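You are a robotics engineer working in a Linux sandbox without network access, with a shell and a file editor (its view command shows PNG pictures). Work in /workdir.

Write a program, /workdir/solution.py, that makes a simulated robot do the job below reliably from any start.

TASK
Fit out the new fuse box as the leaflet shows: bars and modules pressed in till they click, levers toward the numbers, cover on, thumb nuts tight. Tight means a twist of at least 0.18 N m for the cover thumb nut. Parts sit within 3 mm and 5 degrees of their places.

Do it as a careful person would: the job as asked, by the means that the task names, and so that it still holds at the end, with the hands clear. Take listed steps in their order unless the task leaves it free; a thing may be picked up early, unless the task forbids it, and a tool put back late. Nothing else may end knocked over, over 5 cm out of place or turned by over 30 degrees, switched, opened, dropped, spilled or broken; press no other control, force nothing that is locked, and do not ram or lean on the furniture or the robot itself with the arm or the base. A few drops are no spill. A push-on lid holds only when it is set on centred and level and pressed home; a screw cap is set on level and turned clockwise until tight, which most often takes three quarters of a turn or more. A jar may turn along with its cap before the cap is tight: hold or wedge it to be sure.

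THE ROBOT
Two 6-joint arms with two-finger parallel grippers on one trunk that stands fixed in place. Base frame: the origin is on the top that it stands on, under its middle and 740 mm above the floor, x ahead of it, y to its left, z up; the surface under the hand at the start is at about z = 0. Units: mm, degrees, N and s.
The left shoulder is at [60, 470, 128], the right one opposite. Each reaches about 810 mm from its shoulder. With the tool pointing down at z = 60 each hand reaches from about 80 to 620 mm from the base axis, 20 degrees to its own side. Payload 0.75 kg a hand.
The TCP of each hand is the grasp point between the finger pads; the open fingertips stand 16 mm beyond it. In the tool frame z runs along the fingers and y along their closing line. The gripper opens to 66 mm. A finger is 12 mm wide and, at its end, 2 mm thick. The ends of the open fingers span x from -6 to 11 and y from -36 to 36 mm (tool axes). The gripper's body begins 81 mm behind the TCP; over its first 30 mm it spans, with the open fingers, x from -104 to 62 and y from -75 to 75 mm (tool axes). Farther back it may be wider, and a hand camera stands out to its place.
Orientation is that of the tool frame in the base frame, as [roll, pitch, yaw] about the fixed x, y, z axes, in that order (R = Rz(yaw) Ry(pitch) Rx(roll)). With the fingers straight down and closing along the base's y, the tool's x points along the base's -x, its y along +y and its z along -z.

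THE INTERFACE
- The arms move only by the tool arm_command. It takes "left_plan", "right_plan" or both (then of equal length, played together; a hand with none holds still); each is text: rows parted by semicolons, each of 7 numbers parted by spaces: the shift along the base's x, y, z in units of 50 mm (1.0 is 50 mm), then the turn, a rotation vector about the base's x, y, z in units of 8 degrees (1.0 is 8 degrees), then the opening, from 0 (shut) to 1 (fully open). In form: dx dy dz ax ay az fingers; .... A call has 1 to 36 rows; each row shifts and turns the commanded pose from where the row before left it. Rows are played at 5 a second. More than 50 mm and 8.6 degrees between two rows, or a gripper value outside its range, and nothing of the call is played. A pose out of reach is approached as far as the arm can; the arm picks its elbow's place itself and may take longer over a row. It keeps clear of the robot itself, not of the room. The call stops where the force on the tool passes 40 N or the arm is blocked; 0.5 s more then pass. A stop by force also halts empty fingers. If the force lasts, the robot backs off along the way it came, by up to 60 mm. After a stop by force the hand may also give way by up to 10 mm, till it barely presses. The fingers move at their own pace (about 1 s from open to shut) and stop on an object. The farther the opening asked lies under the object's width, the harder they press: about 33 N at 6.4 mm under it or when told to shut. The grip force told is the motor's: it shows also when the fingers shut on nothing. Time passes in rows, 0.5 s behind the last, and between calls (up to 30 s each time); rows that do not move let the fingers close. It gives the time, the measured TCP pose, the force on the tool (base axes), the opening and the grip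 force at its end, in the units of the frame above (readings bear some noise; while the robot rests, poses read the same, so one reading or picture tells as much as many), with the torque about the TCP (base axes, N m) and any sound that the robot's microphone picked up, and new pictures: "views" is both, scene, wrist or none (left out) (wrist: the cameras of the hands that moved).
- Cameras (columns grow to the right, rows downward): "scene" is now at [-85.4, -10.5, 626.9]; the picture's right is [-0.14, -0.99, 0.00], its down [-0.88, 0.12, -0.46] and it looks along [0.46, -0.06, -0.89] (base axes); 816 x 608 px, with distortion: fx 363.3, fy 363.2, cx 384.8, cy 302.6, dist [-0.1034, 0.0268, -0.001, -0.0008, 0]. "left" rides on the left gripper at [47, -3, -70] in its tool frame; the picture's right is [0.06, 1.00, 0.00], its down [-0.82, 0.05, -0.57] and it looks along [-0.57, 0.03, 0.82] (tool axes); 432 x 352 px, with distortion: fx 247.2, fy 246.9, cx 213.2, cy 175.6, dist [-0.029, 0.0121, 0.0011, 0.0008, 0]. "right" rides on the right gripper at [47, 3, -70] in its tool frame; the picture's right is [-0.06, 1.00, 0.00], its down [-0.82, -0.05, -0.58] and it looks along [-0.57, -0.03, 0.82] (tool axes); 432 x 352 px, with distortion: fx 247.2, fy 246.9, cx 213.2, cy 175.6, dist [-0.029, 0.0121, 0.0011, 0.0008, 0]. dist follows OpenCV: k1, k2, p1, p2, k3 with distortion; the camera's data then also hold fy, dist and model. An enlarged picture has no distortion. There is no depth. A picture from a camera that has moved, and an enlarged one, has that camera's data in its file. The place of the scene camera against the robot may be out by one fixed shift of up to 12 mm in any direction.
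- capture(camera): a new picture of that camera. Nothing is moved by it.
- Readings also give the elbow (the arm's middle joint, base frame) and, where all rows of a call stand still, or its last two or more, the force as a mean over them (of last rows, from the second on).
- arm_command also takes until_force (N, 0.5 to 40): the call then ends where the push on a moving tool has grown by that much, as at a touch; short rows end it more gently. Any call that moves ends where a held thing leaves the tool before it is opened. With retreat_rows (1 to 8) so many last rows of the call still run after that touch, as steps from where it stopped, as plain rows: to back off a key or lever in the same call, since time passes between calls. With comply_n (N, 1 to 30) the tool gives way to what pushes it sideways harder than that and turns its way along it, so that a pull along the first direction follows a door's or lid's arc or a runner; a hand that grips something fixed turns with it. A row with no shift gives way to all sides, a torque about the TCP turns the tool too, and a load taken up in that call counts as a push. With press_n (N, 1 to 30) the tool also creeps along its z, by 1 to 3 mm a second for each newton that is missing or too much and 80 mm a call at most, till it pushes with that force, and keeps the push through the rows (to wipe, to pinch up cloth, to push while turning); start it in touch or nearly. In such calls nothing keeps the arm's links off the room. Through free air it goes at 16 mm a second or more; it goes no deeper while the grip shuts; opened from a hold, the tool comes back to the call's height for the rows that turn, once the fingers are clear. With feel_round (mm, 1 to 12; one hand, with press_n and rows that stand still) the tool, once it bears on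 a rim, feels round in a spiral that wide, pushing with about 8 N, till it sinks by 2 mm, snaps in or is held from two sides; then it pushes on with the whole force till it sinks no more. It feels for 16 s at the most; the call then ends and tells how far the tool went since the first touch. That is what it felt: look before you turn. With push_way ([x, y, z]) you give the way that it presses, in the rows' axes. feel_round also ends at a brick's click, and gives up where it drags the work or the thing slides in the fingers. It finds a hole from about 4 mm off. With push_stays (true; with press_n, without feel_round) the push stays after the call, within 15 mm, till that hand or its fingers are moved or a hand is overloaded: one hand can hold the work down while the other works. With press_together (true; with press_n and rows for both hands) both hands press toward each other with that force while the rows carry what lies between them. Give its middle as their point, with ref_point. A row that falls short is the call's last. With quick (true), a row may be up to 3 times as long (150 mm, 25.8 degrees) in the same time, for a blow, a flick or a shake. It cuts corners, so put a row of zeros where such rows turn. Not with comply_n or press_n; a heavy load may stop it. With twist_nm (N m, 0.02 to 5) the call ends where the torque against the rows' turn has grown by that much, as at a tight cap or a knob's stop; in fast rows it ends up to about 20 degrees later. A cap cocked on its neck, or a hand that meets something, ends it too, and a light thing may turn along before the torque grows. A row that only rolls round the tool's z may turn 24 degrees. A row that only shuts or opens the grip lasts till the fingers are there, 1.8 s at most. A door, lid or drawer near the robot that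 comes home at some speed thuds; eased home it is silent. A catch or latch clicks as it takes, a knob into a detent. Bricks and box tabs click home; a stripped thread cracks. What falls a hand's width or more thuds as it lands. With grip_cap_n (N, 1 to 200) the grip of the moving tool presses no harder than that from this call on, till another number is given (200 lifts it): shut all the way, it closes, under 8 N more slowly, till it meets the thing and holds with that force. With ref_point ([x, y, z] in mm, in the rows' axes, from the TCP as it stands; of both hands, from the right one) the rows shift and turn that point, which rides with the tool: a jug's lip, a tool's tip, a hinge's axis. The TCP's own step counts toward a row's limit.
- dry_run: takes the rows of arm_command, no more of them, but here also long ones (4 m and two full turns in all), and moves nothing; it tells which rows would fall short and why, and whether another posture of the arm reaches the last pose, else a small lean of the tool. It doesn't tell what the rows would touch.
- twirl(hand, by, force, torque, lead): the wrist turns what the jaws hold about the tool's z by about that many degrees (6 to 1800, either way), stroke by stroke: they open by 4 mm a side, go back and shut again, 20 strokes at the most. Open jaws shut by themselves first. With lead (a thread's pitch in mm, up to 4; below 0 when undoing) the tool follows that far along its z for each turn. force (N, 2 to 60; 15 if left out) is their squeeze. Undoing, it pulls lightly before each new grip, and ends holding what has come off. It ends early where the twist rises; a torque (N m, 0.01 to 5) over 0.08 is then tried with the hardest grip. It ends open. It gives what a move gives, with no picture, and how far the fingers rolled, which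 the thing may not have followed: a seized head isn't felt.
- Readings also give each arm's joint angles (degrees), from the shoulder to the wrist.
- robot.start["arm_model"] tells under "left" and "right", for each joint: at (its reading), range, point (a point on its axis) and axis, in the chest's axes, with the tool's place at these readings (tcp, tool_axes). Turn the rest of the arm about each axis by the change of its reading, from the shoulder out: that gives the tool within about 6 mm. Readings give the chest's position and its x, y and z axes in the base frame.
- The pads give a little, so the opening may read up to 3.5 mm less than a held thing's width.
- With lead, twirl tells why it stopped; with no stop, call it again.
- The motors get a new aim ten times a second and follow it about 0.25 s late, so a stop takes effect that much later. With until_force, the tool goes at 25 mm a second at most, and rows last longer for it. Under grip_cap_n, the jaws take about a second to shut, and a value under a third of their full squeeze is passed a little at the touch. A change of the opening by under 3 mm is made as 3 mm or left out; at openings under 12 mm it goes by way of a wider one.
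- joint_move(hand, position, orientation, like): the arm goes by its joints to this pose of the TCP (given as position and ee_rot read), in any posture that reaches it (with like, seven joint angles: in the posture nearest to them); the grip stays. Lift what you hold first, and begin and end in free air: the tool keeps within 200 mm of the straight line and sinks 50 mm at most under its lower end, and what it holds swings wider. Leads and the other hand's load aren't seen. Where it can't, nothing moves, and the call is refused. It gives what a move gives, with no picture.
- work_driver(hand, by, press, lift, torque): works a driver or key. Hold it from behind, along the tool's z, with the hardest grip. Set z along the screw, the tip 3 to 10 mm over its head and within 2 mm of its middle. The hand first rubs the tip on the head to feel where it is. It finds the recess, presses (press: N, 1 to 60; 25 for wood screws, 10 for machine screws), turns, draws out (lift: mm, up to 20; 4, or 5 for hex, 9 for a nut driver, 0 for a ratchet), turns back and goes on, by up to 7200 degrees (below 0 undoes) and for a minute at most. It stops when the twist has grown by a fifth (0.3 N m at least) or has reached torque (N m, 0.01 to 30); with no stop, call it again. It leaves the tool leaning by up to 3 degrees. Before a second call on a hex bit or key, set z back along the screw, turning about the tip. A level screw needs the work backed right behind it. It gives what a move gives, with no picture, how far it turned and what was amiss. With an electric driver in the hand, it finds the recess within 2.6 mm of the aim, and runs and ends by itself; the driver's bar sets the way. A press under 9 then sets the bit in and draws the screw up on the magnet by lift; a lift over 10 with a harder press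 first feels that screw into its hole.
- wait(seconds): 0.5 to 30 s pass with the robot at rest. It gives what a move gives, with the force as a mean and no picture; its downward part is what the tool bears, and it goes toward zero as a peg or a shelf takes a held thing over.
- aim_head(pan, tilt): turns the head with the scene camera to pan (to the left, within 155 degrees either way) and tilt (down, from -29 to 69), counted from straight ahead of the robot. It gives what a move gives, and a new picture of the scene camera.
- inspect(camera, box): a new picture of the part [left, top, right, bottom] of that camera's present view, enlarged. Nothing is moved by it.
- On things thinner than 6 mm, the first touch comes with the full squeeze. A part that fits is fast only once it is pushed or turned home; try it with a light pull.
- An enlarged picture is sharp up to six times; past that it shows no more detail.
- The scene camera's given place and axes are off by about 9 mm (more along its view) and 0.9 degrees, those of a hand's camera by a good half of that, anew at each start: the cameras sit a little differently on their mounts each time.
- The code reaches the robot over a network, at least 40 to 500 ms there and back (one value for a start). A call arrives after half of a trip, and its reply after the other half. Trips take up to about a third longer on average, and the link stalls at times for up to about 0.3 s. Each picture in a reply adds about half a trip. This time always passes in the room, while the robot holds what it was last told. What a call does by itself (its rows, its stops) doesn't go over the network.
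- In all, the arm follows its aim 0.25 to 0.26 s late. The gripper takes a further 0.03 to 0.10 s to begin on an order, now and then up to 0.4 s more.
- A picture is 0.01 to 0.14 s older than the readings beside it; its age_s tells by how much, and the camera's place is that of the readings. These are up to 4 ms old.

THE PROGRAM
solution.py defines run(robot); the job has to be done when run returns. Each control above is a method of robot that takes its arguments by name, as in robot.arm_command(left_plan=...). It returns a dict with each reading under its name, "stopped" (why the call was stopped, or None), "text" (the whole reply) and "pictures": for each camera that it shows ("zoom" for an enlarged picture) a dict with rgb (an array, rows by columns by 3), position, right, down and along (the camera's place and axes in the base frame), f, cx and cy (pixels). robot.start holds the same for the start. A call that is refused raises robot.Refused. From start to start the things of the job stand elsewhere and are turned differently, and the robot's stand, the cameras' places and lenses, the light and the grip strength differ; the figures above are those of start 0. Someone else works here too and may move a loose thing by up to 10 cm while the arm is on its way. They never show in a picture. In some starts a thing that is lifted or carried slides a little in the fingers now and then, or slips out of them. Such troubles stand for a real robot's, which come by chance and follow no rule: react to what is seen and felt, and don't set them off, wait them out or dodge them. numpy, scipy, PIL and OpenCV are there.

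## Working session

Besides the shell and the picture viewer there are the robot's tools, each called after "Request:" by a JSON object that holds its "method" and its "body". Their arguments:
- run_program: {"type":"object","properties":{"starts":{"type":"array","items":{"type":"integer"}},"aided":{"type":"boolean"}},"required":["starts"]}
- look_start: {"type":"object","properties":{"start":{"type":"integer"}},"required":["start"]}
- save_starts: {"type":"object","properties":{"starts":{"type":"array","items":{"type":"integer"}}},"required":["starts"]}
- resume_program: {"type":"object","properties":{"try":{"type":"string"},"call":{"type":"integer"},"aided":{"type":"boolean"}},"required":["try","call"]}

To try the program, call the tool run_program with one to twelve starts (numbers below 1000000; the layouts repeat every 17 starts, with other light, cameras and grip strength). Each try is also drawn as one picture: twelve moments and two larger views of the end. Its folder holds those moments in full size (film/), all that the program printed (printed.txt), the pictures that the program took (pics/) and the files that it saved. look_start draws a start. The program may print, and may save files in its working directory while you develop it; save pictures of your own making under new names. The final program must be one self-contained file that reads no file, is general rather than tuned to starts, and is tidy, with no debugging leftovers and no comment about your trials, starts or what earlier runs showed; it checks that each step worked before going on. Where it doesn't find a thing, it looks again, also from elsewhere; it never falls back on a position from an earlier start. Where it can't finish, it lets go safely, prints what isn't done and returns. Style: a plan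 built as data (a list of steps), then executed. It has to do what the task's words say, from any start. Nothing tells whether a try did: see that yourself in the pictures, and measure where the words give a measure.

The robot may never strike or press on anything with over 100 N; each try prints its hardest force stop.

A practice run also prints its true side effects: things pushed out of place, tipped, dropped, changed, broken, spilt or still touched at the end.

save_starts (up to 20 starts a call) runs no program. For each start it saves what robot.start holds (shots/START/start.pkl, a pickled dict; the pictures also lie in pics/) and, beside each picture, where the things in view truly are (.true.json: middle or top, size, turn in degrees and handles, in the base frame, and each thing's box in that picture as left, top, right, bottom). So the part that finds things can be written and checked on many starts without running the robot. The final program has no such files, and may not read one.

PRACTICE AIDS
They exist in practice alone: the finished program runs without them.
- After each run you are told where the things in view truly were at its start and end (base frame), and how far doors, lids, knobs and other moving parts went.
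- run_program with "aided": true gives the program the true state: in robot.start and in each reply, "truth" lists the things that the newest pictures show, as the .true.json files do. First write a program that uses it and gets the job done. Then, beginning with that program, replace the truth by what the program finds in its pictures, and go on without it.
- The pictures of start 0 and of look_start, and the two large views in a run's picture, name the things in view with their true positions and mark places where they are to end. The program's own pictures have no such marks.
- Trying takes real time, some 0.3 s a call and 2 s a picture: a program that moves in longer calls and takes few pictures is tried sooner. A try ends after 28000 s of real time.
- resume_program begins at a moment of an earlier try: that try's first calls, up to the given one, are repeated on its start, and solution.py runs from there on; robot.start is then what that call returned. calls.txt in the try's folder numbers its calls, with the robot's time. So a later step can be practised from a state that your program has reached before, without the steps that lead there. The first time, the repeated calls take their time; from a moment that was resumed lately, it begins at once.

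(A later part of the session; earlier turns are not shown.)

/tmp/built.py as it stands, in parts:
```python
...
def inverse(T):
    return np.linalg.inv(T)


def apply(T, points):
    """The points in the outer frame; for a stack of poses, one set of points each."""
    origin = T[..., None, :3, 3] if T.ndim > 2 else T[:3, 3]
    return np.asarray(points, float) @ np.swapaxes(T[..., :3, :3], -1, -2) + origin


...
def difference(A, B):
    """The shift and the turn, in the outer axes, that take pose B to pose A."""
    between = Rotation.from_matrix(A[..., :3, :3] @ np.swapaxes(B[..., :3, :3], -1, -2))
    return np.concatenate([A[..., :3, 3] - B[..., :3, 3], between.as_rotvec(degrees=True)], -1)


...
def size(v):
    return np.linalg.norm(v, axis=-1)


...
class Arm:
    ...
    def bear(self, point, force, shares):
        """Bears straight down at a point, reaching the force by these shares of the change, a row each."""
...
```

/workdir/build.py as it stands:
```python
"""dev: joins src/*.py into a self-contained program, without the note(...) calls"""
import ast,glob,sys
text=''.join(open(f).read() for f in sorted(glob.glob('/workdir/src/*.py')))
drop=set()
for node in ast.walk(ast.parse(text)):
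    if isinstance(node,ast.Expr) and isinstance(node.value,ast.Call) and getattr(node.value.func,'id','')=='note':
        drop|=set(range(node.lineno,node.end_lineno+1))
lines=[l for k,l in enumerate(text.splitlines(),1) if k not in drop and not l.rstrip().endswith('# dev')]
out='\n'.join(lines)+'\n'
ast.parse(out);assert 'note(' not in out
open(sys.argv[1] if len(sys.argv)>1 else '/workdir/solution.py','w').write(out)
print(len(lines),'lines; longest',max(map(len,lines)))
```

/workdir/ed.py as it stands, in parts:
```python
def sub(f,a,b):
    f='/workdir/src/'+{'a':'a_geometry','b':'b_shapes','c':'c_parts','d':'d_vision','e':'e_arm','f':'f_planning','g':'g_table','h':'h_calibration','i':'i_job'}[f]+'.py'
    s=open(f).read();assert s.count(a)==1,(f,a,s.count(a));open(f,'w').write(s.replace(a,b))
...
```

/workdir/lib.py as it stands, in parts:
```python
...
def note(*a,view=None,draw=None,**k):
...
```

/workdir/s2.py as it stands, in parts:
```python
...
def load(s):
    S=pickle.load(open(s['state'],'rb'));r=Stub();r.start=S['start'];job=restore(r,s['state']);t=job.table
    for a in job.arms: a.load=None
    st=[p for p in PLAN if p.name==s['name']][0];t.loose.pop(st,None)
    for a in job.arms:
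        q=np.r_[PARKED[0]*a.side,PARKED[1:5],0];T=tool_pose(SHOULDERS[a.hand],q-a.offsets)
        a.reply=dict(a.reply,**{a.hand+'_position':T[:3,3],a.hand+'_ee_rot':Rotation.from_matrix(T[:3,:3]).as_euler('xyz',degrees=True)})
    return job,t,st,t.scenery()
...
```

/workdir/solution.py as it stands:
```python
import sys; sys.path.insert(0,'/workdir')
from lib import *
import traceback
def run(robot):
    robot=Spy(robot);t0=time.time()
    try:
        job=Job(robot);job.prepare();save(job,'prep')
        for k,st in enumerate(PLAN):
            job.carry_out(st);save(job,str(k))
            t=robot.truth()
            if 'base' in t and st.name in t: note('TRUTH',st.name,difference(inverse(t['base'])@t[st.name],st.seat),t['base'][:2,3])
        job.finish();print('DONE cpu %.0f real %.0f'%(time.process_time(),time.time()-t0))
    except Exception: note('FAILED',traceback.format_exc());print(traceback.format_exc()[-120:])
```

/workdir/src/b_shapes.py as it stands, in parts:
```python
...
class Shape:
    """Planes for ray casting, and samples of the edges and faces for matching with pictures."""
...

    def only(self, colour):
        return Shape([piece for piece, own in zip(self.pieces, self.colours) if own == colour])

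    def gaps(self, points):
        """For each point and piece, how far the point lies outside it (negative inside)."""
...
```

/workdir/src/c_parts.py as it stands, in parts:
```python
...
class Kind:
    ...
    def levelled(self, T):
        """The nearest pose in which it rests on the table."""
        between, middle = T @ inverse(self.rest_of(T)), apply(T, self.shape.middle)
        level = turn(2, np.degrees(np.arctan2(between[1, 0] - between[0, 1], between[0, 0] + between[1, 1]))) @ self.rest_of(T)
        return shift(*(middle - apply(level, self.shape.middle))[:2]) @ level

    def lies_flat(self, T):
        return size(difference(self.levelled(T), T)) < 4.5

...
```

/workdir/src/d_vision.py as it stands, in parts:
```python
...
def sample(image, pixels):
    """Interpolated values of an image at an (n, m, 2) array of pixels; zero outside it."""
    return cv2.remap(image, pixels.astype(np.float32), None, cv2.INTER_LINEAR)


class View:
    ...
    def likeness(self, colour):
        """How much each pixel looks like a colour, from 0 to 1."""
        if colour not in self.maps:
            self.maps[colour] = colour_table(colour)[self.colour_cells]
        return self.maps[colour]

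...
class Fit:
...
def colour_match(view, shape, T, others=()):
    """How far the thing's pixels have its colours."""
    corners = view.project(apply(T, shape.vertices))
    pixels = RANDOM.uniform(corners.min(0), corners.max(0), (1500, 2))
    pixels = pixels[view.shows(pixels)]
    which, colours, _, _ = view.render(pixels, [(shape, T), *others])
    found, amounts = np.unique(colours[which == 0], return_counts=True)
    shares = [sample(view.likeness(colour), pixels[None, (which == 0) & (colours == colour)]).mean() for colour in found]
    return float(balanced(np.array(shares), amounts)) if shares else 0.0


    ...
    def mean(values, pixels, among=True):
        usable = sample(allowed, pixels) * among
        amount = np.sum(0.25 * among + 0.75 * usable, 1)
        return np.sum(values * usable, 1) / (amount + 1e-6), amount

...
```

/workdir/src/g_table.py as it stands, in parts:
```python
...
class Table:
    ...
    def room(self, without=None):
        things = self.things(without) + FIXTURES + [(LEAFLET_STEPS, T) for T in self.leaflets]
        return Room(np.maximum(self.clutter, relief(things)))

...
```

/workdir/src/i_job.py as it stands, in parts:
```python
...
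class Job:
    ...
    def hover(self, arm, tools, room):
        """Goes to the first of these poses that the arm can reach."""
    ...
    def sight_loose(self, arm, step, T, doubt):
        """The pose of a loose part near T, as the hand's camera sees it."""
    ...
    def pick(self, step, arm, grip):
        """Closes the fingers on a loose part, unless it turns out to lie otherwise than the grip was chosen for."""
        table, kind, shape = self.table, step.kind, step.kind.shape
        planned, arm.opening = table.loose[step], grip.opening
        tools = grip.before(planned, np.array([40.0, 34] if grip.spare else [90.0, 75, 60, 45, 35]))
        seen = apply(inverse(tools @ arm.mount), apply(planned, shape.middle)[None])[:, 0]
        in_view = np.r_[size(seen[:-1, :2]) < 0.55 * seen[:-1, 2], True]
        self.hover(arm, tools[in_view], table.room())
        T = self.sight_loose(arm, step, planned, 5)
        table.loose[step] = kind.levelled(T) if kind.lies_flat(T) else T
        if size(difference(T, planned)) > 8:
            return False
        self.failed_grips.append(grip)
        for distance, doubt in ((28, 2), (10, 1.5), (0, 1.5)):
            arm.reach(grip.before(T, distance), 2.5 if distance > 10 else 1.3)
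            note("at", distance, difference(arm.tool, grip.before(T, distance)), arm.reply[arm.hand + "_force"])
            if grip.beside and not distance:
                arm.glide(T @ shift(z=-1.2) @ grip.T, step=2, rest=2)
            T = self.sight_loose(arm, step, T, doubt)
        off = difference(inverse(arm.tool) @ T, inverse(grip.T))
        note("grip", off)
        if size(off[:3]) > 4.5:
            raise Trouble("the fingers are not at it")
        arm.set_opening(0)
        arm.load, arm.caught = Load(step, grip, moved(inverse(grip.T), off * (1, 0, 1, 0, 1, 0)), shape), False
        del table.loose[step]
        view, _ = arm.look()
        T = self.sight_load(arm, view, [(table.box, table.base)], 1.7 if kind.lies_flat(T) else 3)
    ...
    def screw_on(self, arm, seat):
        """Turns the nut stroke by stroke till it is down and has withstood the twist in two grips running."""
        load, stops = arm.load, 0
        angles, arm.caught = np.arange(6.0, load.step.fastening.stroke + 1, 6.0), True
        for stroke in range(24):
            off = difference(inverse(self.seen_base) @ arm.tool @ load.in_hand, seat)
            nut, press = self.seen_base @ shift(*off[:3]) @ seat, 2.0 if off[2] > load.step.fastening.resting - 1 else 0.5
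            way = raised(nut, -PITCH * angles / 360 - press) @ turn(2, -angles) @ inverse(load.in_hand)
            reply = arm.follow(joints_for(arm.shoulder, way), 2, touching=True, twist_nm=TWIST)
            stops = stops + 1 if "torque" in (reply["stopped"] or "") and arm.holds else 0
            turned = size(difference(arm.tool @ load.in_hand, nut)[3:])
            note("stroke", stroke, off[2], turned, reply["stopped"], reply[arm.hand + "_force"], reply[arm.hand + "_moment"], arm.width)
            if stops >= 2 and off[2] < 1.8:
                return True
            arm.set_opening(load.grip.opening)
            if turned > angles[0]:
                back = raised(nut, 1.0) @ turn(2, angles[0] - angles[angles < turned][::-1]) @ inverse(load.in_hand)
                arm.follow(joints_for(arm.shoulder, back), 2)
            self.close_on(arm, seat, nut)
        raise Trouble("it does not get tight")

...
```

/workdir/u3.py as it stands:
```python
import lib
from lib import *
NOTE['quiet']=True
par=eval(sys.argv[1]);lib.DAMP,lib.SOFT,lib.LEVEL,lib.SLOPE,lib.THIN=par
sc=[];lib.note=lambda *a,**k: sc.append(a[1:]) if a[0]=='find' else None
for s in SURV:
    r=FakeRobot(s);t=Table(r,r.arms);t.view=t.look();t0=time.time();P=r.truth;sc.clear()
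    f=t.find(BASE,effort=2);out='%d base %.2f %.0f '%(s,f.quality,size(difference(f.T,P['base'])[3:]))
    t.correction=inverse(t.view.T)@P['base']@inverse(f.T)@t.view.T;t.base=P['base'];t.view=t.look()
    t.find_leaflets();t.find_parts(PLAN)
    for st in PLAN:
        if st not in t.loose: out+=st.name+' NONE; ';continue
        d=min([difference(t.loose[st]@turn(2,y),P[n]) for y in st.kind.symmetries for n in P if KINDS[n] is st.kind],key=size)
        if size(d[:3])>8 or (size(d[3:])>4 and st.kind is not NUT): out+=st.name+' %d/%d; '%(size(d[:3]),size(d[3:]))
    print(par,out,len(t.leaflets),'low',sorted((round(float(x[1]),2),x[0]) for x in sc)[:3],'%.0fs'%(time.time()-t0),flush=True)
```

View /workdir/view/m.png

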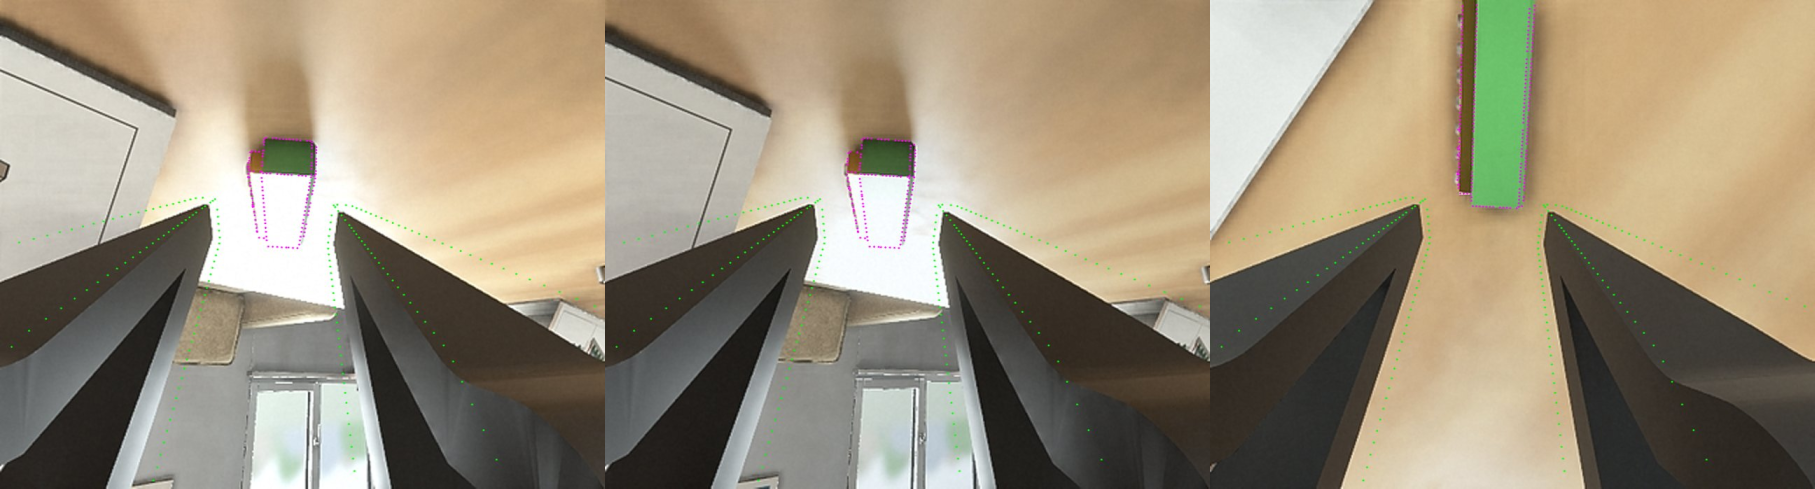

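```bash
cd /workdir; cat ed.py; cat > /tmp/e1.py <<'EOF'
from ed import *
sub('d','''    """How far the thing's pixels have its colours."""
''','''    """How far the thing's pixels have its colours. Those lost in glare may have any."""
''')
sub('d','''    shares = [sample(view.likeness(colour), pixels[None, (which == 0) & (colours == colour)]).mean() for colour in found]
''','''    glare = np.float32(view.rgb.min(-1) > 240) / 2
    shares = [sample(np.maximum(view.likeness(colour), glare), pixels[None, (which == 0) & (colours == colour)]).mean()
              for colour in found]
''')
sub('i','''        self.hover(arm, tools[in_view], table.room())
        T = self.sight_loose(arm, step, planned, 5)
        table.loose[step] = kind.levelled(T) if kind.lies_flat(T) else T
        if size(difference(T, planned)) > 8:
            return False
        self.failed_grips.append(grip)
''','''        self.failed_grips.append(grip)
        self.hover(arm, tools[in_view], table.room())
        T = self.sight_loose(arm, step, planned, 5)
        table.loose[step] = kind.levelled(T) if kind.lies_flat(T) else T
        if size(difference(T, planned)) > 8:
            self.failed_grips.pop()
            return False
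''')
sub('i','''        angles, arm.caught = np.arange(6.0, load.step.fastening.stroke + 1, 6.0), True
''','''        angles, arm.caught = np.arange(6.0, load.step.fastening.stroke + 1, 6.0), True
        for _ in range(3):
            if arm.reply[arm.hand + "_force"][2] < 6:  # the thread only takes a nut that bears on it
                arm.bear(apply(self.seen_base, seat[:3, 3]), 8, (0.5, 1))
                note("bear", arm.reply[arm.hand + "_force"], difference(inverse(self.seen_base) @ arm.tool @ load.in_hand, seat))
''')
EOF
python /tmp/e1.py; cat src/f_planning.py
```

```text
def sub(f,a,b):
    f='/workdir/src/'+{'a':'a_geometry','b':'b_shapes','c':'c_parts','d':'d_vision','e':'e_arm','f':'f_planning','g':'g_table','h':'h_calibration','i':'i_job'}[f]+'.py'
    s=open(f).read();assert s.count(a)==1,(f,a,s.count(a));open(f,'w').write(s.replace(a,b))
def between(f,a,b,new):
    """replaces from the start of a up to (not including) b"""
    f='/workdir/src/'+{'a':'a_geometry','b':'b_shapes','c':'c_parts','d':'d_vision','e':'e_arm','f':'f_planning','g':'g_table','h':'h_calibration','i':'i_job'}[f]+'.py'
    s=open(f).read();assert s.count(a)==1,(f,a,s.count(a));i=s.index(a);j=len(s) if b is None else s.index(b,i+1);open(f,'w').write(s[:i]+new+s[j:])


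# ---------------------------------------------------------------------------
# Room to move in
# ---------------------------------------------------------------------------

CELL, MAP_LOW, MAP_SHAPE = 2.5, np.array([-350.0, -1200.0]), (470, 960)
LEVELS = np.r_[0:100:3, 102:320:12, 700]
LEVEL_AT = np.searchsorted(LEVELS, np.arange(701), side="right") - 1
FOOT_ROOM = Shape([rod("dark", 0, 0, radius, 0, height) for radius, height in ((112, 80), (100, 128), (72, 180))])
FIXTURES = [(Shape([rod("steel", 0, 0, 52, 0, 40), block("steel", -150, 28, -28, 28, 0, 700)]), np.eye(4)),
            *((FOOT_ROOM, shift(*place[:2])) for place in SHOULDERS.values())]


def cells_of(points):
    return np.clip((points[..., :2] - MAP_LOW) / CELL + 0.5, 0, np.array(MAP_SHAPE) - 1).astype(np.int32)


def relief(things):
    """The height of the things over each cell of the table."""
    heights = np.zeros(MAP_SHAPE, np.float32)
    for shape, T in things:
        for vertices, _ in shape.pieces:
            points = apply(T, vertices)
            cells = cells_of(points)
            low, high = cells.min(0), cells.max(0) + 1
            patch = np.zeros(high - low, np.float32)
            cv2.fillConvexPoly(patch, cv2.convexHull((cells - low)[:, ::-1].copy()), float(points[:, 2].max()))
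            heights[low[0]:high[0], low[1]:high[1]] = np.maximum(heights[low[0]:high[0], low[1]:high[1]], patch)
    return heights


class Room:
    """Tells how far points are from all that stands on the table; everything counts as reaching down to it."""

    def __init__(self, heights):
        self.distances = np.zeros((len(LEVELS), *MAP_SHAPE), np.uint8)
        below = np.full(MAP_SHAPE, 200.0, np.float32)
        for index, level in enumerate(LEVELS):
            beside = np.minimum(cv2.distanceTransform(np.uint8(heights <= level), cv2.DIST_L2, 3), 100) * CELL
            below = np.minimum(np.clip(beside - CELL / 2, 0, 200), below + 1.5 * (level - LEVELS[max(index - 1, 0)]))
            self.distances[index] = below

    def round(self, poses, points):
        """For each pose, the least distance of the points that ride with it, and the height of the lowest."""
        points = apply(np.float32(poses), points).astype(np.float32)
        cells, levels = cells_of(points), LEVEL_AT[np.clip(points[..., 2], 0, 700).astype(np.int32)]
        return self.distances[levels, cells[..., 0], cells[..., 1]].min(-1).astype(float), points[..., 2].min(-1)

    def for_hand(self, tools, opening):
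        """The room round the fingers, and round the gripper's body."""
        round_fingers, lowest_finger = self.round(tools, finger_cloud(opening))
        round_body, lowest = self.round(tools, GRIPPER_BODY.cloud)
        return np.where(lowest_finger > 0.5, round_fingers, 0), np.minimum(round_body, 1.5 * lowest)

    def for_forearm(self, shoulder, q):
        return self.round(joint_frames(shoulder, q)[3], np.outer(np.arange(0, 301, 30), (0, 0, 1)))[0] - 38


def passage(arm, room, end):
    """Joint angles for a way to `end` that keeps the hand and its load clear of everything."""
    def clearance(path):
        tools = tool_pose(arm.shoulder, path)
        rooms = [*room.for_hand(tools, max(round(arm.width), round(arm.opening))), room.for_forearm(arm.shoulder, path)]
        if arm.load:
            rooms += room.round(tools @ arm.load.in_hand, arm.load.shape.cloud)
        return np.minimum(np.min(rooms, 0), 3 * joint_margin(path) + 24)

    def tucked(q, share):
        return q + share * (np.r_[q[0], TUCKED[1:5], q[5]] - q)

    start, shares = arm.joints, (0, 0.2, 0.4, 0.7, 1, 1.3)
    ways = [[start, tucked(start, a), tucked(end, b), end] for a, b in sorted(itertools.product(shares, shares), key=sum)]
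    for _ in range(120):
        first, last = tucked(start, RANDOM.uniform(0, 1.2)), tucked(end, RANDOM.uniform(0, 1.2))
        between = tucked(start + RANDOM.uniform(0, 1, 6) * (end - start), 1) + RANDOM.normal(0, 1, 6) * (10, 15, 15, 10, 10, 40)
        ways.append([start, first, between, last, end])
    at_ends, best = clearance(np.array([start, end])), (-np.inf, None)
    for corners in ways:
        path = joint_steps(arm.shoulder, corners, 12.0, 4.0)
        count = np.arange(len(path))
        wanted = np.minimum(28, np.minimum(at_ends[0] + 2 * count, at_ends[1] + 2 * count[::-1]) - 3)
        best = max(best, ((clearance(path) - wanted).min(), corners), key=lambda way: way[0])
        if best[0] >= 0:
            break
    if best[0] < -18:
        raise Trouble(f"there is no free way for the {arm.hand} arm")
    return joint_steps(arm.shoulder, best[1])


# ---------------------------------------------------------------------------
# Routes: how a part gets to its seat, by way of other places on the table where one grip won't do
# ---------------------------------------------------------------------------

LEG_COST = 12.0


@dataclass
class Leg:
    """One arm takes the part with one grip and brings it to a pose."""
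    arm: Arm
    grip: Grip
    to: np.ndarray
    final: bool
    cost: float


def shortfall(value, least, ample):
    """A cost that rises from 0 to 1 as the value sinks from ample to least, and has no end below that."""
    return np.where(value < least, np.inf, np.clip((ample - value) / (ample - least), 0, 1) ** 2)


def grip_costs(arm, grip, poses, room, lift, at_seat=False):
    """How awkward it is for an arm to have this grip on a part at each of the poses."""
    tools, costs = poses @ grip.T, np.full(len(poses), np.inf)
    fine = tools[:, 2, 2] < -0.3
    if fine.any():
        stages = np.array([tools[fine], grip.before(poses[fine], 40), raised(tools[fine], lift)])
        margins = joint_margin(joints_for(arm.shoulder, stages)) + np.array([[0], [2], [2]])
        costs[fine] = 3 * shortfall(margins.min(0), 3, 16)
    fine = np.isfinite(costs)
    if fine.any():
        q = joints_for(arm.shoulder, tools[fine])
        round_fingers, round_body = room.for_hand(tools[fine], grip.opening)
        if grip.spare:
            round_body = np.minimum(round_body, room.for_hand(grip.before(poses[fine], 40), grip.opening)[1])
        costs[fine] += 8 * shortfall(np.minimum(round_body, room.for_forearm(arm.shoulder, q)), 6, 36)
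        costs[fine] += (wrist_reach(q) / 560) ** 4 + (tools[fine, 2, 2] + 1) * 3
        if not at_seat:
            costs[fine] += 6 * shortfall(round_fingers, 1, 14) + grip.pick_cost
    return costs


def resting_places(kind, room, count):
    """Free poses on the table, away from the arms' feet, and the cost of their lack of room or steadiness."""
    places = RANDOM.uniform((70, -640, 0), (560, 640, 0), (8 * count, 3))
    places = places[np.all([size((places - shoulder)[:, :2]) > 215 for shoulder in SHOULDERS.values()], 0)]
    sides = RANDOM.integers(len(kind.unsteadiness), size=len(places)) * (RANDOM.random(len(places)) < 0.75)
    poses = pose(places) @ turn(2, RANDOM.uniform(0, 360, len(places))) @ kind.rests[sides] @ turn(2, RANDOM.choice(kind.symmetries, len(places)))
    costs = 3 * shortfall(room.round(poses, kind.shape.cloud[::2])[0], 10, 35)
    chosen = np.argsort(costs + RANDOM.uniform(0, 3, len(costs)))[:min(count, np.isfinite(costs).sum())]
    return poses[chosen], costs[chosen] + np.array(kind.unsteadiness)[sides[chosen]]


def best_leg(step, start, seat, room, holds, place_count):
    """The first leg of the best way from the pose `start`. A hold is an arm, a grip and their cost at the start."""
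    kind, at_start = step.kind, np.array([cost for _, _, cost in holds])
    seats = seat @ turn(2, np.array(kind.symmetries, float))
    at_seats = np.array([grip_costs(arm, grip, seats, room, step.fastening.over, True) + grip.seat_cost for arm, grip, _ in holds])
    at_seats = np.max([np.roll(at_seats, count, 1) for count in range(1 + step.fastening.stroke * len(seats) // 360)], 0)
    costs, ends = at_seats, seats
    if (at_start + at_seats.min(1)).min() > LEG_COST and place_count:
        places, cramped = resting_places(kind, room, place_count)
        at_places = np.array([grip_costs(arm, grip, places, room, 70) for arm, grip, _ in holds])
        onward = at_seats.min(1)
        for _ in range(4):
            from_place = (at_places + LEG_COST + onward[:, None]).min(0) + cramped
            onward = np.minimum(onward, (at_places + from_place).min(1, initial=np.inf))
        costs, ends = np.hstack([at_seats, at_places + from_place]), np.vstack([seats, places])
    total = at_start[:, None] + costs + size(ends[:, :3, 3] - start[:3, 3]) / 400
    hold, end = np.unravel_index(total.argmin(), total.shape)
    return Leg(*holds[hold][:2], ends[end], end < len(seats), total[hold, end])


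def seating_leg(arms, step, seat, room):
    """The best arm and grip for a part that sits at its seat already."""
    return best_leg(step, seat, seat, room, [(arm, grip, 0.0) for arm, grip in itertools.product(arms, step.kind.grips)], 0)


def route(arms, step, start, seat, room, failed):
    """The next leg for a part at the pose `start`, or else in a hand. Grips like the failed ones are shunned."""
    def holds(choice):
        return [(arm, grip, grip_costs(arm, grip, start[None], room, 45)[0] + 5 * sum(map(grip.is_like, failed)))
                for arm, grip in itertools.product(arms, choice)]

    held = start is None
    if held:
        hand = next(arm for arm in arms if arm.load)
        start, grip = hand.tool @ hand.load.in_hand, replace(hand.load.grip, T=inverse(hand.load.in_hand))
        usual = [(arm, other, np.inf) for arm, other in itertools.product(arms, step.kind.grips)]
        usual.append((hand, replace(grip, seat_cost=np.inf) if hand.load.askew else grip, 0.0))
    else:
        usual = holds(step.kind.grips)
    leg = best_leg(step, start, seat, room, usual, 520)
    if leg.cost > 4 * LEG_COST:
        spare = [] if held else [hold for hold in holds(step.kind.spare_grips) if np.isfinite(hold[2])]
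        spare.sort(key=lambda hold: hold[2] + RANDOM.uniform(0, 8))
        leg = min(leg, best_leg(step, start, seat, room, usual + spare[:100], 1200), key=lambda leg: leg.cost)
    if not np.isfinite(leg.cost):
        raise Trouble("no grip brings it toward its seat")
    return leg
```

```bash
cd /workdir; cat src/g_table.py src/h_calibration.py
```

```text
# ---------------------------------------------------------------------------
# What lies where, as the head's camera sees it
# ---------------------------------------------------------------------------

PARKED = np.array([12.0, -35.0, 113.0, 0.0, 35.0, 0.0])
ROUGHLY_ON_TABLE, ON_TABLE = spreads(10, 10, 9, 1.1, 1.1, 3), spreads(6, 6, 2, 0.7, 0.7, 4)
LINKS = {0: Shape([block("dark", -32, 32, -52, 52, -60, 28)]),
         1: Shape([block("dark", -22, 22, -24, 24, 0, 300), block("dark", -35, 100, -62, 62, 250, 345)]),
         3: Shape([block("dark", -40, 40, -45, 45, 0, 330)]), 6: Shape(GRIPPER_BODY.pieces + finger_pieces(66, 4, True))}
POLE = Shape([rod("steel", 0, 0, 56, 0, 20), loft("steel", (-30, 30, -30, 30, 0), (-140, -80, -28, 28, 400))])
ARM_FOOT = Shape([rod("dark", 0, 0, 114, 0, 20), rod("dark", 0, 0, 70, 0, 80), block("dark", -220, 0, -75, 75, 0, 50)])


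def park(arms, room=None):
    """Folds the arms up and back, out of the head's sight. Without a map they draw straight back first."""
    for arm in arms:
        start = arm.joints
        parked = np.r_[PARKED[0] * arm.side, PARKED[1:5], np.clip(start[5], -100, 100)]
        if np.abs(start - parked)[:5].max() > 8:
            back = np.r_[start[0], -25, 95, 0, 75, start[5]]
            arm.follow(passage(arm, room, parked) if room else joint_steps(arm.shoulder, [start, back, parked]), 0)


class Table:
    """The poses of the base, the leaflets and the loose parts, and the heights of all else."""

    def __init__(self, robot, arms):
        self.robot, self.arms = robot, arms
        self.correction = np.eye(4)
        self.base, self.leaflets, self.loose, self.seated = None, [], {}, []
        self.clutter = np.zeros(MAP_SHAPE, np.float32)
        self.view, (self.pan, self.tilt) = None, robot.start["head pan, tilt"]
        self.pans = (self.pan, 42.0, -42.0)

    @property
    def box(self):
        """The base with the parts that are seated on it, as one shape."""
        return assembly(tuple(self.seated))

    def things(self, without=None):
        found = [(self.box, self.base)] * (self.base is not None)
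        return found + [(step.kind.shape, T) for step, T in self.loose.items() if step is not without]

    def scenery(self):
        """The leaflets and the robot itself."""
        found = [(LEAFLET.shape, T) for T in self.leaflets] + [(POLE, np.eye(4))]
        for arm in self.arms:
            frames = joint_frames(arm.shoulder, arm.joints)
            found += [(ARM_FOOT, shift(*arm.shoulder[:2]))] + [(shape, frames[index]) for index, shape in LINKS.items()]
        return found

    def room(self, without=None):
        things = self.things(without) + FIXTURES + [(LEAFLET_STEPS, T) for T in self.leaflets]
        return Room(np.maximum(self.clutter, relief(things)))

    def look(self, points=None):
        """The whole view of the head's camera, or an enlarged one round some points."""
        lens = self.robot.start["pictures"]["scene"]
        corner = np.array(lens["rgb"].shape[1::-1], float)
        low, high = np.zeros(2), corner
        if points is not None:
            flat = (self.view.project(points) - self.view.centre) / self.view.f
            radial = np.minimum(np.sum(flat ** 2, 1, keepdims=True), 2.0)
            pixels = flat * (1 + lens["dist"][0] * radial + lens["dist"][1] * radial ** 2) * lens["f"] + (lens["cx"], lens["cy"])
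            extent = corner * np.clip(((np.ptp(pixels, axis=0) + 24) / corner).max(), 1 / 5, 1)
            low = np.clip((pixels.min(0) + pixels.max(0) - extent) / 2, 0, corner - extent)
            high = low + extent
        picture = self.robot.inspect(camera="scene", box=[int(value) for value in (*low, *high)])["pictures"]["zoom"]
        return View(picture, camera_pose(picture) @ self.correction)

    def find(self, kind, hint=None, effort=1):
        """The fit of a thing on the table that is not yet accounted for, or None. A hint is tried before searching."""
        taken = self.things() + self.scenery()
        occupied, views = relief(taken[:len(self.things()) + len(self.leaflets)]) > 0, []

        def tried(T):
            middle = apply(T, kind.shape.middle)
            if occupied[tuple(cells_of(middle))]:
                return NO_FIT
            if not any(size(middle - seen) < 20 for seen, _ in views):
                views.append((middle, self.look(apply(T, kind.shape.vertices))))
            view = min(views, key=lambda entry: size(entry[0] - middle))[1]
            return judged(view, kind, T, taken, *((ROUGHLY_ON_TABLE, 4) if kind.shape.span > 320 else (ON_TABLE, 1)))

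        def rank(fit):
            """Between poses that look the same, the hint's holds, or else the more usual way of lying."""
            if hint is not None and size(difference(fit.T, hint)[3:]) < 30:
                return fit.quality + 0.06
            return fit.quality - 0.04 * (min(fit.T[2, 0], fit.T[2, 2]) < -0.5 or (kind is NUT and fit.T[2, 2] < 0.5))

        fit = NO_FIT if hint is None else tried(hint)
        if fit.quality < GOOD_MATCH:
            fit = max([fit, *map(tried, search(self.view, kind, taken, effort))], key=rank)
        if fit.quality > 0:
            fit = max([fit, *map(tried, kind.lookalikes(fit.T))], key=rank)
        note("find", kind.colour, round(fit.quality, 2), effort)
        return fit if fit.quality > (GOOD_MATCH if effort == 1 else FAIR_MATCH) else None

    def find_stray(self, step):
        """The best fit of a part that may lie in any way, on or against other things."""
        kind, known, scenery = step.kind, self.things(step), self.scenery()
        spots, fits = [], [NO_FIT]
        for T in [*Novelty(self.view, known, scenery, self.clutter).search(kind, 1)[0], self.base @ pose(-kind.shape.middle)]:
            if all(size((apply(T, kind.shape.middle) - spot)[:2]) > 70 for spot in spots):
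                spots.append(apply(T, kind.shape.middle))
        for spot in spots:
            view = self.look(spot + np.outer(SIDES, (1, 1.35, 0)) * max(110, 0.65 * kind.shape.span))
            fits.append(fallen(Novelty(view, known, scenery, self.clutter), kind, known + scenery))
        fit = max(fits, key=lambda fit: fit.quality)
        note("stray", step.name, fit.quality, len(spots), apply(fit.T, kind.shape.middle), fit.T[2, :3], view=fit.view, draw=[(kind.shape, fit.T)])
        return fit

    def find_at_seat(self, step):
        seat = raised(self.base @ step.seat, step.fastening.resting / 2)
        view = self.look(apply(seat, step.kind.shape.vertices))
        fit = judged(view, step.kind, seat, self.things(step) + self.scenery(), spreads(1.5, 1.5, 3, 1.5, 1.5, 1), 2)
        note("seat?", step.name, fit.quality, difference(inverse(self.base) @ fit.T, step.seat), view=view, draw=[(step.kind.shape, fit.T)])
        return fit

    def find_parts(self, steps, strays=False):
        """Looks for the parts of these steps: the plainest first, since each one found explains some of the picture."""
        steps = sorted(steps, key=lambda step: (step.kind is not COVER, step.kind.colour in ("white", "dark"), step.kind is NUT))
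        hints, scores = {step: self.loose.pop(step, None) for step in steps}, {}
        hints = {step: T if T is not None and step.kind.lies_flat(T) else None for step, T in hints.items()}
        for effort in (1, 2, 3):
            for step in steps:
                fit = None if step in self.loose else self.find(step.kind, hints[step], effort)
                if fit:
                    self.loose[step], scores[step] = step.kind.levelled(fit.T), fit.quality
        for step in steps if strays else ():
            hint, middle = hints[step], step.kind.shape.middle
            unmoved = step in scores and hint is not None and size(apply(self.loose[step], middle) - apply(hint, middle)) < 6
            in_view = hint is None or self.view.shows(self.view.project(hint[:3, 3]), 25)
            if in_view and scores.get(step, 0) < (GOOD_MATCH if unmoved else SURE_MATCH):
                fit = self.find_stray(step)
                if fit.quality > max(FAIR_MATCH, 1.15 * scores.get(step, 0)):
                    self.loose[step] = fit.T

    def follow_base(self):
        """Finds the base anew if it is no longer where it was."""
        tallest = max([step.kind for step in self.seated] or [BASE], key=lambda kind: kind.shape.high[2])
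        kind, before, self.base = replace(BASE, shape=self.box, colour=tallest.colour), self.base, None
        fit = self.find(kind, hint=before, effort=2)
        self.base = before if fit is None or size(difference(fit.T, before)) < 3 else BASE.levelled(fit.T)
        note("follow", fit is not None, difference(self.base, before))

    def face(self, pan):
        """Turns the head, unless it looks that way, and takes a new picture."""
        if abs(pan - self.pan) > 1:
            self.robot.aim_head(pan=pan, tilt=self.tilt)
        self.pan = pan
        self.view = self.look()

    def find_leaflets(self):
        """Adds the leaflets in view that stand within reach."""
        for _ in range(3):
            taken = self.things() + self.scenery()
            found = [T for T in search(self.view, LEAFLET, taken, 2)
                     if T[0, 3] < TABLE_HIGH[0] and all(abs(T[1, 3] - other[1, 3]) > 410 for other in self.leaflets)]
            if not found or resemblance(self.view, LEAFLET.shape, found[0][None], np.float32(~self.view.silhouette(taken)), 1.5) < 0.24:
                break
            prior = spreads(8, 8, 1, 0.3, 0.3, 2)
            fits = [sight(self.view, LEAFLET.shape, T, prior, taken) for T in found[:3] if size(T[:3, 3] - found[0][:3, 3]) < 40]
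            self.leaflets.append(LEAFLET.levelled(max(fits, key=lambda fit: fit.quality).T))

    def map_clutter(self, views):
        """Whatever else hides the table may reach as high over each cell as it does in the pictures."""
        points = np.dstack([MAP_LOW + CELL * np.moveaxis(np.indices(MAP_SHAPE), 0, -1), np.zeros(MAP_SHAPE)])
        self.clutter, seen, levels = np.zeros(MAP_SHAPE, np.float32), points[..., 0] < 0, np.arange(0, 270, 5)
        for view in views:
            wooden = (view.likeness(0) > 0.3) & (view.tone[..., 0] - view.tone[..., 2] > 0.19)
            other = np.uint8((view.ground == 0) & ~wooden & ~view.silhouette(self.things() + self.scenery(), 5))
            other = cv2.morphologyEx(cv2.morphologyEx(other, cv2.MORPH_OPEN, np.ones((2, 2))), cv2.MORPH_CLOSE, np.ones((7, 7)))
            other = np.float32(cv2.dilate(other, np.ones((3, 3))))
            fresh = view.shows(view.project(points), 12) & ~seen
            cells = np.argwhere(fresh & (sample(other, view.project(points)) > 0.5))
            for part in np.array_split(cells, 1 + len(cells) // 10000) if len(cells) else ():
                columns = view.project(points[tuple(part.T)][:, None] + np.outer(levels, (0, 0, 1)))
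                covered = (sample(other, columns) > 0.5) | ~view.shows(columns, 0)
                self.clutter[tuple(part.T)] = 8 + 5 * np.cumprod(covered, 1).sum(1)
            seen |= fresh
        self.clutter[~seen] = 100


FAIR_MATCH, GOOD_MATCH, SURE_MATCH = 0.3, 0.36, 0.52


def judged(view, kind, T, others, prior, tries):
    """Fits a thing near T; the fit's quality here is that of its edges and its colours."""
    others = [(shape, P) for shape, P in others if in_line(view, shape, P, kind.shape, T)]
    fit = sight(view, kind.shape, T, prior, others, tries)
    return replace(fit, quality=fit.quality * np.sqrt(max(colour_match(view, kind.shape, fit.T, others), 0.0)))


def anyhow(kind, T, shift_error, turn_error):
    """The prior for a part that may be shifted and turned in any way. A nut's turn about its axis does not show."""
    return spreads(*[shift_error] * 3, turn_error, turn_error, 0.2 if kind is NUT else turn_error, axes=T)


def fallen(novelty, kind, others):
    """The best fit among the poses at which a part explains much of what is new in a view."""
    view, (poses, scores), fits = novelty.view, novelty.search(kind, 2), [NO_FIT]
    whole = view.shows(view.project(apply(poses, kind.shape.vertices))).all(1)
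    for T in poses[whole & (scores > max(8 * kind.shape.span, 0.6 * scores.max()))]:
        for along in (0, -8, 8):
            start = pose(along * view.T[:3, 2]) @ T
            if novelty.gap(kind.shape, start[None])[0] > -8:
                fits.append(judged(view, kind, start, others, anyhow(kind, T, 3.5, 7), 2))
    shares = novelty.score(kind.shape, np.array([fit.T for fit in fits]), 2.0) / scores.max()
    best = np.argmax([fit.quality * np.clip(share, 0, 1) ** 0.5 for fit, share in zip(fits, shares)])
    note("fallen", scores, shares[best], fits[best].quality)
    return fits[best]


def in_line(view, shape, T, other, P):
    """Whether two things could overlap in a view."""
    a, b = view.project(apply(T, shape.vertices)), view.project(apply(P, other.vertices))
    return bool(np.all(a.min(0) < b.max(0) + 10) and np.all(b.min(0) < a.max(0) + 10))


@lru_cache(maxsize=None)
def assembly(steps):
    return Shape(BASE.shape.pieces + [(apply(step.seat, vertices), colour)
                                      for step in steps for vertices, colour in step.kind.shape.pieces], 2.5)


# ---------------------------------------------------------------------------
# Calibration: the errors of the joints' readings and of the cameras' places, from views of the base and the fingers
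# ---------------------------------------------------------------------------

HEAD_ERRORS = (9, 9, 12, 0.9, 0.9, 0.9)
ARM_ERRORS = (0.8, 0.8, 0.8, 2.5, 2.0, 4.0, 4, 4, 4, 0.6, 0.6, 0.6, 1.5, 1.5, 1.5)


class Sighting:
    """The pose of a thing in a camera's frame. `stated` is the head camera's stated pose, or the joints' readings."""

    def __init__(self, fit, arm=None, stated=None):
        self.arm, self.stated, self.T = arm, stated, inverse(fit.view.T) @ fit.T
        axes = np.kron(np.eye(2), fit.view.T[:3, :3])
        spread = np.linalg.inv(axes.T @ fit.information @ axes + spreads(50, 50, 50, 10, 10, 10))
        spread += swayed(np.zeros(3), self.T, evenly(0.4, 0.15)) + np.diag([0.04] * 3 + [0.02] * 3)
        self.weights = np.linalg.inv(np.linalg.cholesky(spread))


class Calibration:
    def __init__(self, table, base_fit):
        self.table, self.base = table, BASE.levelled(base_fit.T)
        self.sightings = [Sighting(base_fit, stated=base_fit.view.T @ inverse(table.correction))]
        self.errors = np.r_[50, 50, 10, HEAD_ERRORS, ARM_ERRORS, ARM_ERRORS]
        self.values = np.zeros(len(self.errors))

    def adopt(self, values):
        self.table.base, self.table.correction = self.base @ shift(*values[:2]) @ turn(2, values[2]), from_vector(values[3:9])
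        for arm, own in zip(self.table.arms, values[9:].reshape(2, -1)):
            arm.offsets, arm.mount, arm.shoulder = own[:6], moved(arm.read_mount, own[6:12]), SHOULDERS[arm.hand] + own[12:]

    def misfits(self, values):
        self.adopt(values)
        misfits = []
        for seen in self.sightings:
            if seen.arm is None:
                expected = inverse(seen.stated @ self.table.correction) @ self.table.base
            elif seen.stated is None:
                expected = inverse(seen.arm.mount)
            else:
                expected = inverse(tool_pose(seen.arm.shoulder, seen.stated + seen.arm.offsets) @ seen.arm.mount) @ self.table.base
            misfit = seen.weights @ difference(expected, seen.T)
            misfits.append(misfit / (1 + misfit @ misfit / 30) ** 0.35)
        return np.concatenate([values / self.errors, *misfits])

    def solve(self):
        self.values = least_squares(self.misfits, self.values, x_scale=self.errors, max_nfev=15, ftol=1e-3).x
        self.adopt(self.values)

    def viewpoints(self, arm, room, count):
        """Postures from which the hand's camera sees the base, as unlike each other as can be."""
        distance = RANDOM.uniform(220, 560, 4000)
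        bearing, slant, roll = RANDOM.uniform((0, 0, 0), (360, 52, 360), (len(distance), 3)).T
        aside = turn(0, RANDOM.uniform(-18, 0, len(distance))) @ turn(1, RANDOM.uniform(-8, 8, len(distance)))
        cameras = raised(self.table.base, 30) @ turn(2, bearing) @ turn(1, slant) @ shift(z=distance) @ DOWN @ turn(2, roll) @ aside
        tools = cameras @ inverse(arm.mount)
        q = joints_for(arm.shoulder, tools)
        good = np.flatnonzero((joint_margin(q) > 10) & (tools[:, 2, 2] < -0.4) & (wrist_reach(q) > 150))
        good = good[np.minimum(np.min(room.for_hand(tools[good], 66), 0), room.for_forearm(arm.shoulder, q[good])) > 40]
        good = good[np.argsort(distance[good])[:max(60, len(good) // 3)]]
        chosen, scaled = [0], q[good] / (25, 25, 25, 25, 20, 70)
        while len(chosen) < min(count, len(good)):
            chosen.append(size(scaled[:, None] - scaled[chosen]).min(1).argmax())
        return sorted(q[good[chosen]], key=lambda joints: joints[5]) if len(good) else []

    def measure(self, arm, room):
        seen = 0
        for posture, opening in zip(self.viewpoints(arm, room, 8), itertools.cycle((66, 40, 20))):
            arm.opening = opening
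            arm.follow(passage(arm, room, posture), 3)
            view, read = arm.look()
            tool, width = view.T @ inverse(arm.mount), round(arm.width * 2) / 2
            doubt = swayed(view.eye, self.table.base, evenly(8, 3.5) if seen < 2 else evenly(3, 1.2)) + np.diag([9, 9, 9, 1, 1, 1])
            base = sight(view, BASE.shape, self.table.base, np.linalg.inv(doubt), [(fingers(width), tool)], 4 if seen < 2 else 2)
            tips = sight(view, Shape(finger_pieces(width), 0.7), tool, np.linalg.inv(swayed(view.eye, tool, evenly(4, 0.6))))
            note("calibration", round(base.quality, 2), round(tips.quality, 2), difference(base.T, self.table.base), view=view,
                 draw=[(BASE.shape, base.T), (Shape(finger_pieces(width), 0.7), tips.T)])
            if tips.quality > 0.4:
                self.sightings.append(Sighting(tips, arm))
            if base.quality > 0.3:
                self.sightings.append(Sighting(base, arm, read))
                seen += 1
            self.solve()
        if seen < 3:
            raise Trouble(f"the {arm.hand} hand's camera does not find the base")
```

```bash
cd /workdir; cat > lint.py <<'EOF'
"""dev: unused names in solution.py"""
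import ast,re,sys
src=open('/workdir/solution.py').read();tree=ast.parse(src)
loads={n.id for n in ast.walk(tree) if isinstance(n,ast.Name) and isinstance(n.ctx,ast.Load)}|{n.attr for n in ast.walk(tree) if isinstance(n,ast.Attribute) and isinstance(n.ctx,ast.Load)}
for n in ast.walk(tree):
    if isinstance(n,(ast.FunctionDef,ast.ClassDef)) and n.name not in loads and not n.name.startswith('__'): print('unused def',n.name,n.lineno)
    if isinstance(n,ast.Attribute) and isinstance(n.ctx,ast.Store) and n.attr not in loads: print('unused attr',n.attr,n.lineno)
    if isinstance(n,ast.AnnAssign) and n.target.id not in loads: print('unused field',n.target.id,n.lineno)
    if isinstance(n,(ast.Import,ast.ImportFrom)):
        for a in n.names:
            if (a.asname or a.name) not in loads: print('unused import',a.name)
    if isinstance(n,ast.FunctionDef):
        l={m.id for m in ast.walk(n) if isinstance(m,ast.Name) and isinstance(m.ctx,ast.Load)}
        for m in ast.walk(n):
            if isinstance(m,ast.Name) and isinstance(m.ctx,ast.Store) and m.id not in l and m.id!='_': print('unused local',n.name,m.id,m.lineno)
            if isinstance(m,ast.arg) and m.arg not in l and m.arg!='self': print('unused arg',n.name,m.arg,m.lineno)
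for n in tree.body:
    if isinstance(n,ast.Assign):
        for m in ast.walk(n):
            if isinstance(m,ast.Name) and isinstance(m.ctx,ast.Store) and m.id not in loads: print('unused global',m.id,m.lineno)
for k,l in enumerate(src.splitlines(),1):
    if len(l)>int(sys.argv[1]): print('long',k,len(l))
EOF
python build.py; python lint.py 130; timeout 500 python u3.py '(0,0,0,0,0)' 2>&1 | tail -15
```

```text
2141 lines; longest 151
unused def run 2130
unused def only 206
unused def click_in 1999
unused def lay_on 2012
unused def screw_on 2018
unused local screw_on stroke 2025
long 298 151
long 460 131
long 924 131
long 1022 141
long 1026 137
long 1059 139
long 1155 131
long 1167 134
long 1376 146
long 1386 131
long 1586 136
long 1692 131
long 1706 132
long 1724 131
long 1844 135
long 1956 133
(0, 0, 0, 0, 0) 34 base 0.42 0  1 low [(0.42, 'steel'), (0.46, 'green'), (0.48, 'orange')] 29s
(0, 0, 0, 0, 0) 36 base 0.40 0  3 low [(0.4, 'green'), (0.4, 'steel'), (0.4, 'yellow')] 24s
(0, 0, 0, 0, 0) 38 base 0.43 1  2 low [(0.42, 'yellow'), (0.43, 'steel'), (0.47, 'dark')] 25s
(0, 0, 0, 0, 0) 40 base 0.41 1  2 low [(0.34, 'yellow'), (0.39, 'purple'), (0.41, 'green')] 25s
(0, 0, 0, 0, 0) 41 base 0.43 1  2 low [(0.43, 'steel'), (0.43, 'yellow'), (0.44, 'green')] 24s
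(0, 0, 0, 0, 0) 42 base 0.44 1  3 low [(0.18, 'white'), (0.35, 'green'), (0.35, 'green')] 28s
(0, 0, 0, 0, 0) 44 base 0.49 1  2 low [(0.45, 'dark'), (0.45, 'yellow'), (0.47, 'white')] 26s
(0, 0, 0, 0, 0) 47 base 0.42 1  2 low [(0.37, 'yellow'), (0.42, 'steel'), (0.43, 'blue')] 29s
(0, 0, 0, 0, 0) 48 base 0.41 2  2 low [(0.41, 'steel'), (0.44, 'green'), (0.45, 'orange')] 30s
(0, 0, 0, 0, 0) 50 base 0.37 2  2 low [(0.37, 'steel'), (0.41, 'green'), (0.44, 'orange')] 27s
```

```bash
cd /workdir; grep -n "\.only(" *.py src/*.py | head; cat > /tmp/e2.py <<'EOF'
from ed import *
sub('b','''    def only(self, colour):
        return Shape([piece for piece, own in zip(self.pieces, self.colours) if own == colour])

''','')
sub('i','for stroke in range(24):','for _ in range(24):')
sub('i','note("stroke", stroke,','note("stroke", _,')
EOF
python /tmp/e2.py; python build.py; python lint.py 120 | grep -c long; python -c "
import time;t=time.time()
import solution;print(time.time()-t)"; cp solution.py old/solution_034.py
```

```text
2138 lines; longest 151
58
0.3456687927246094
```

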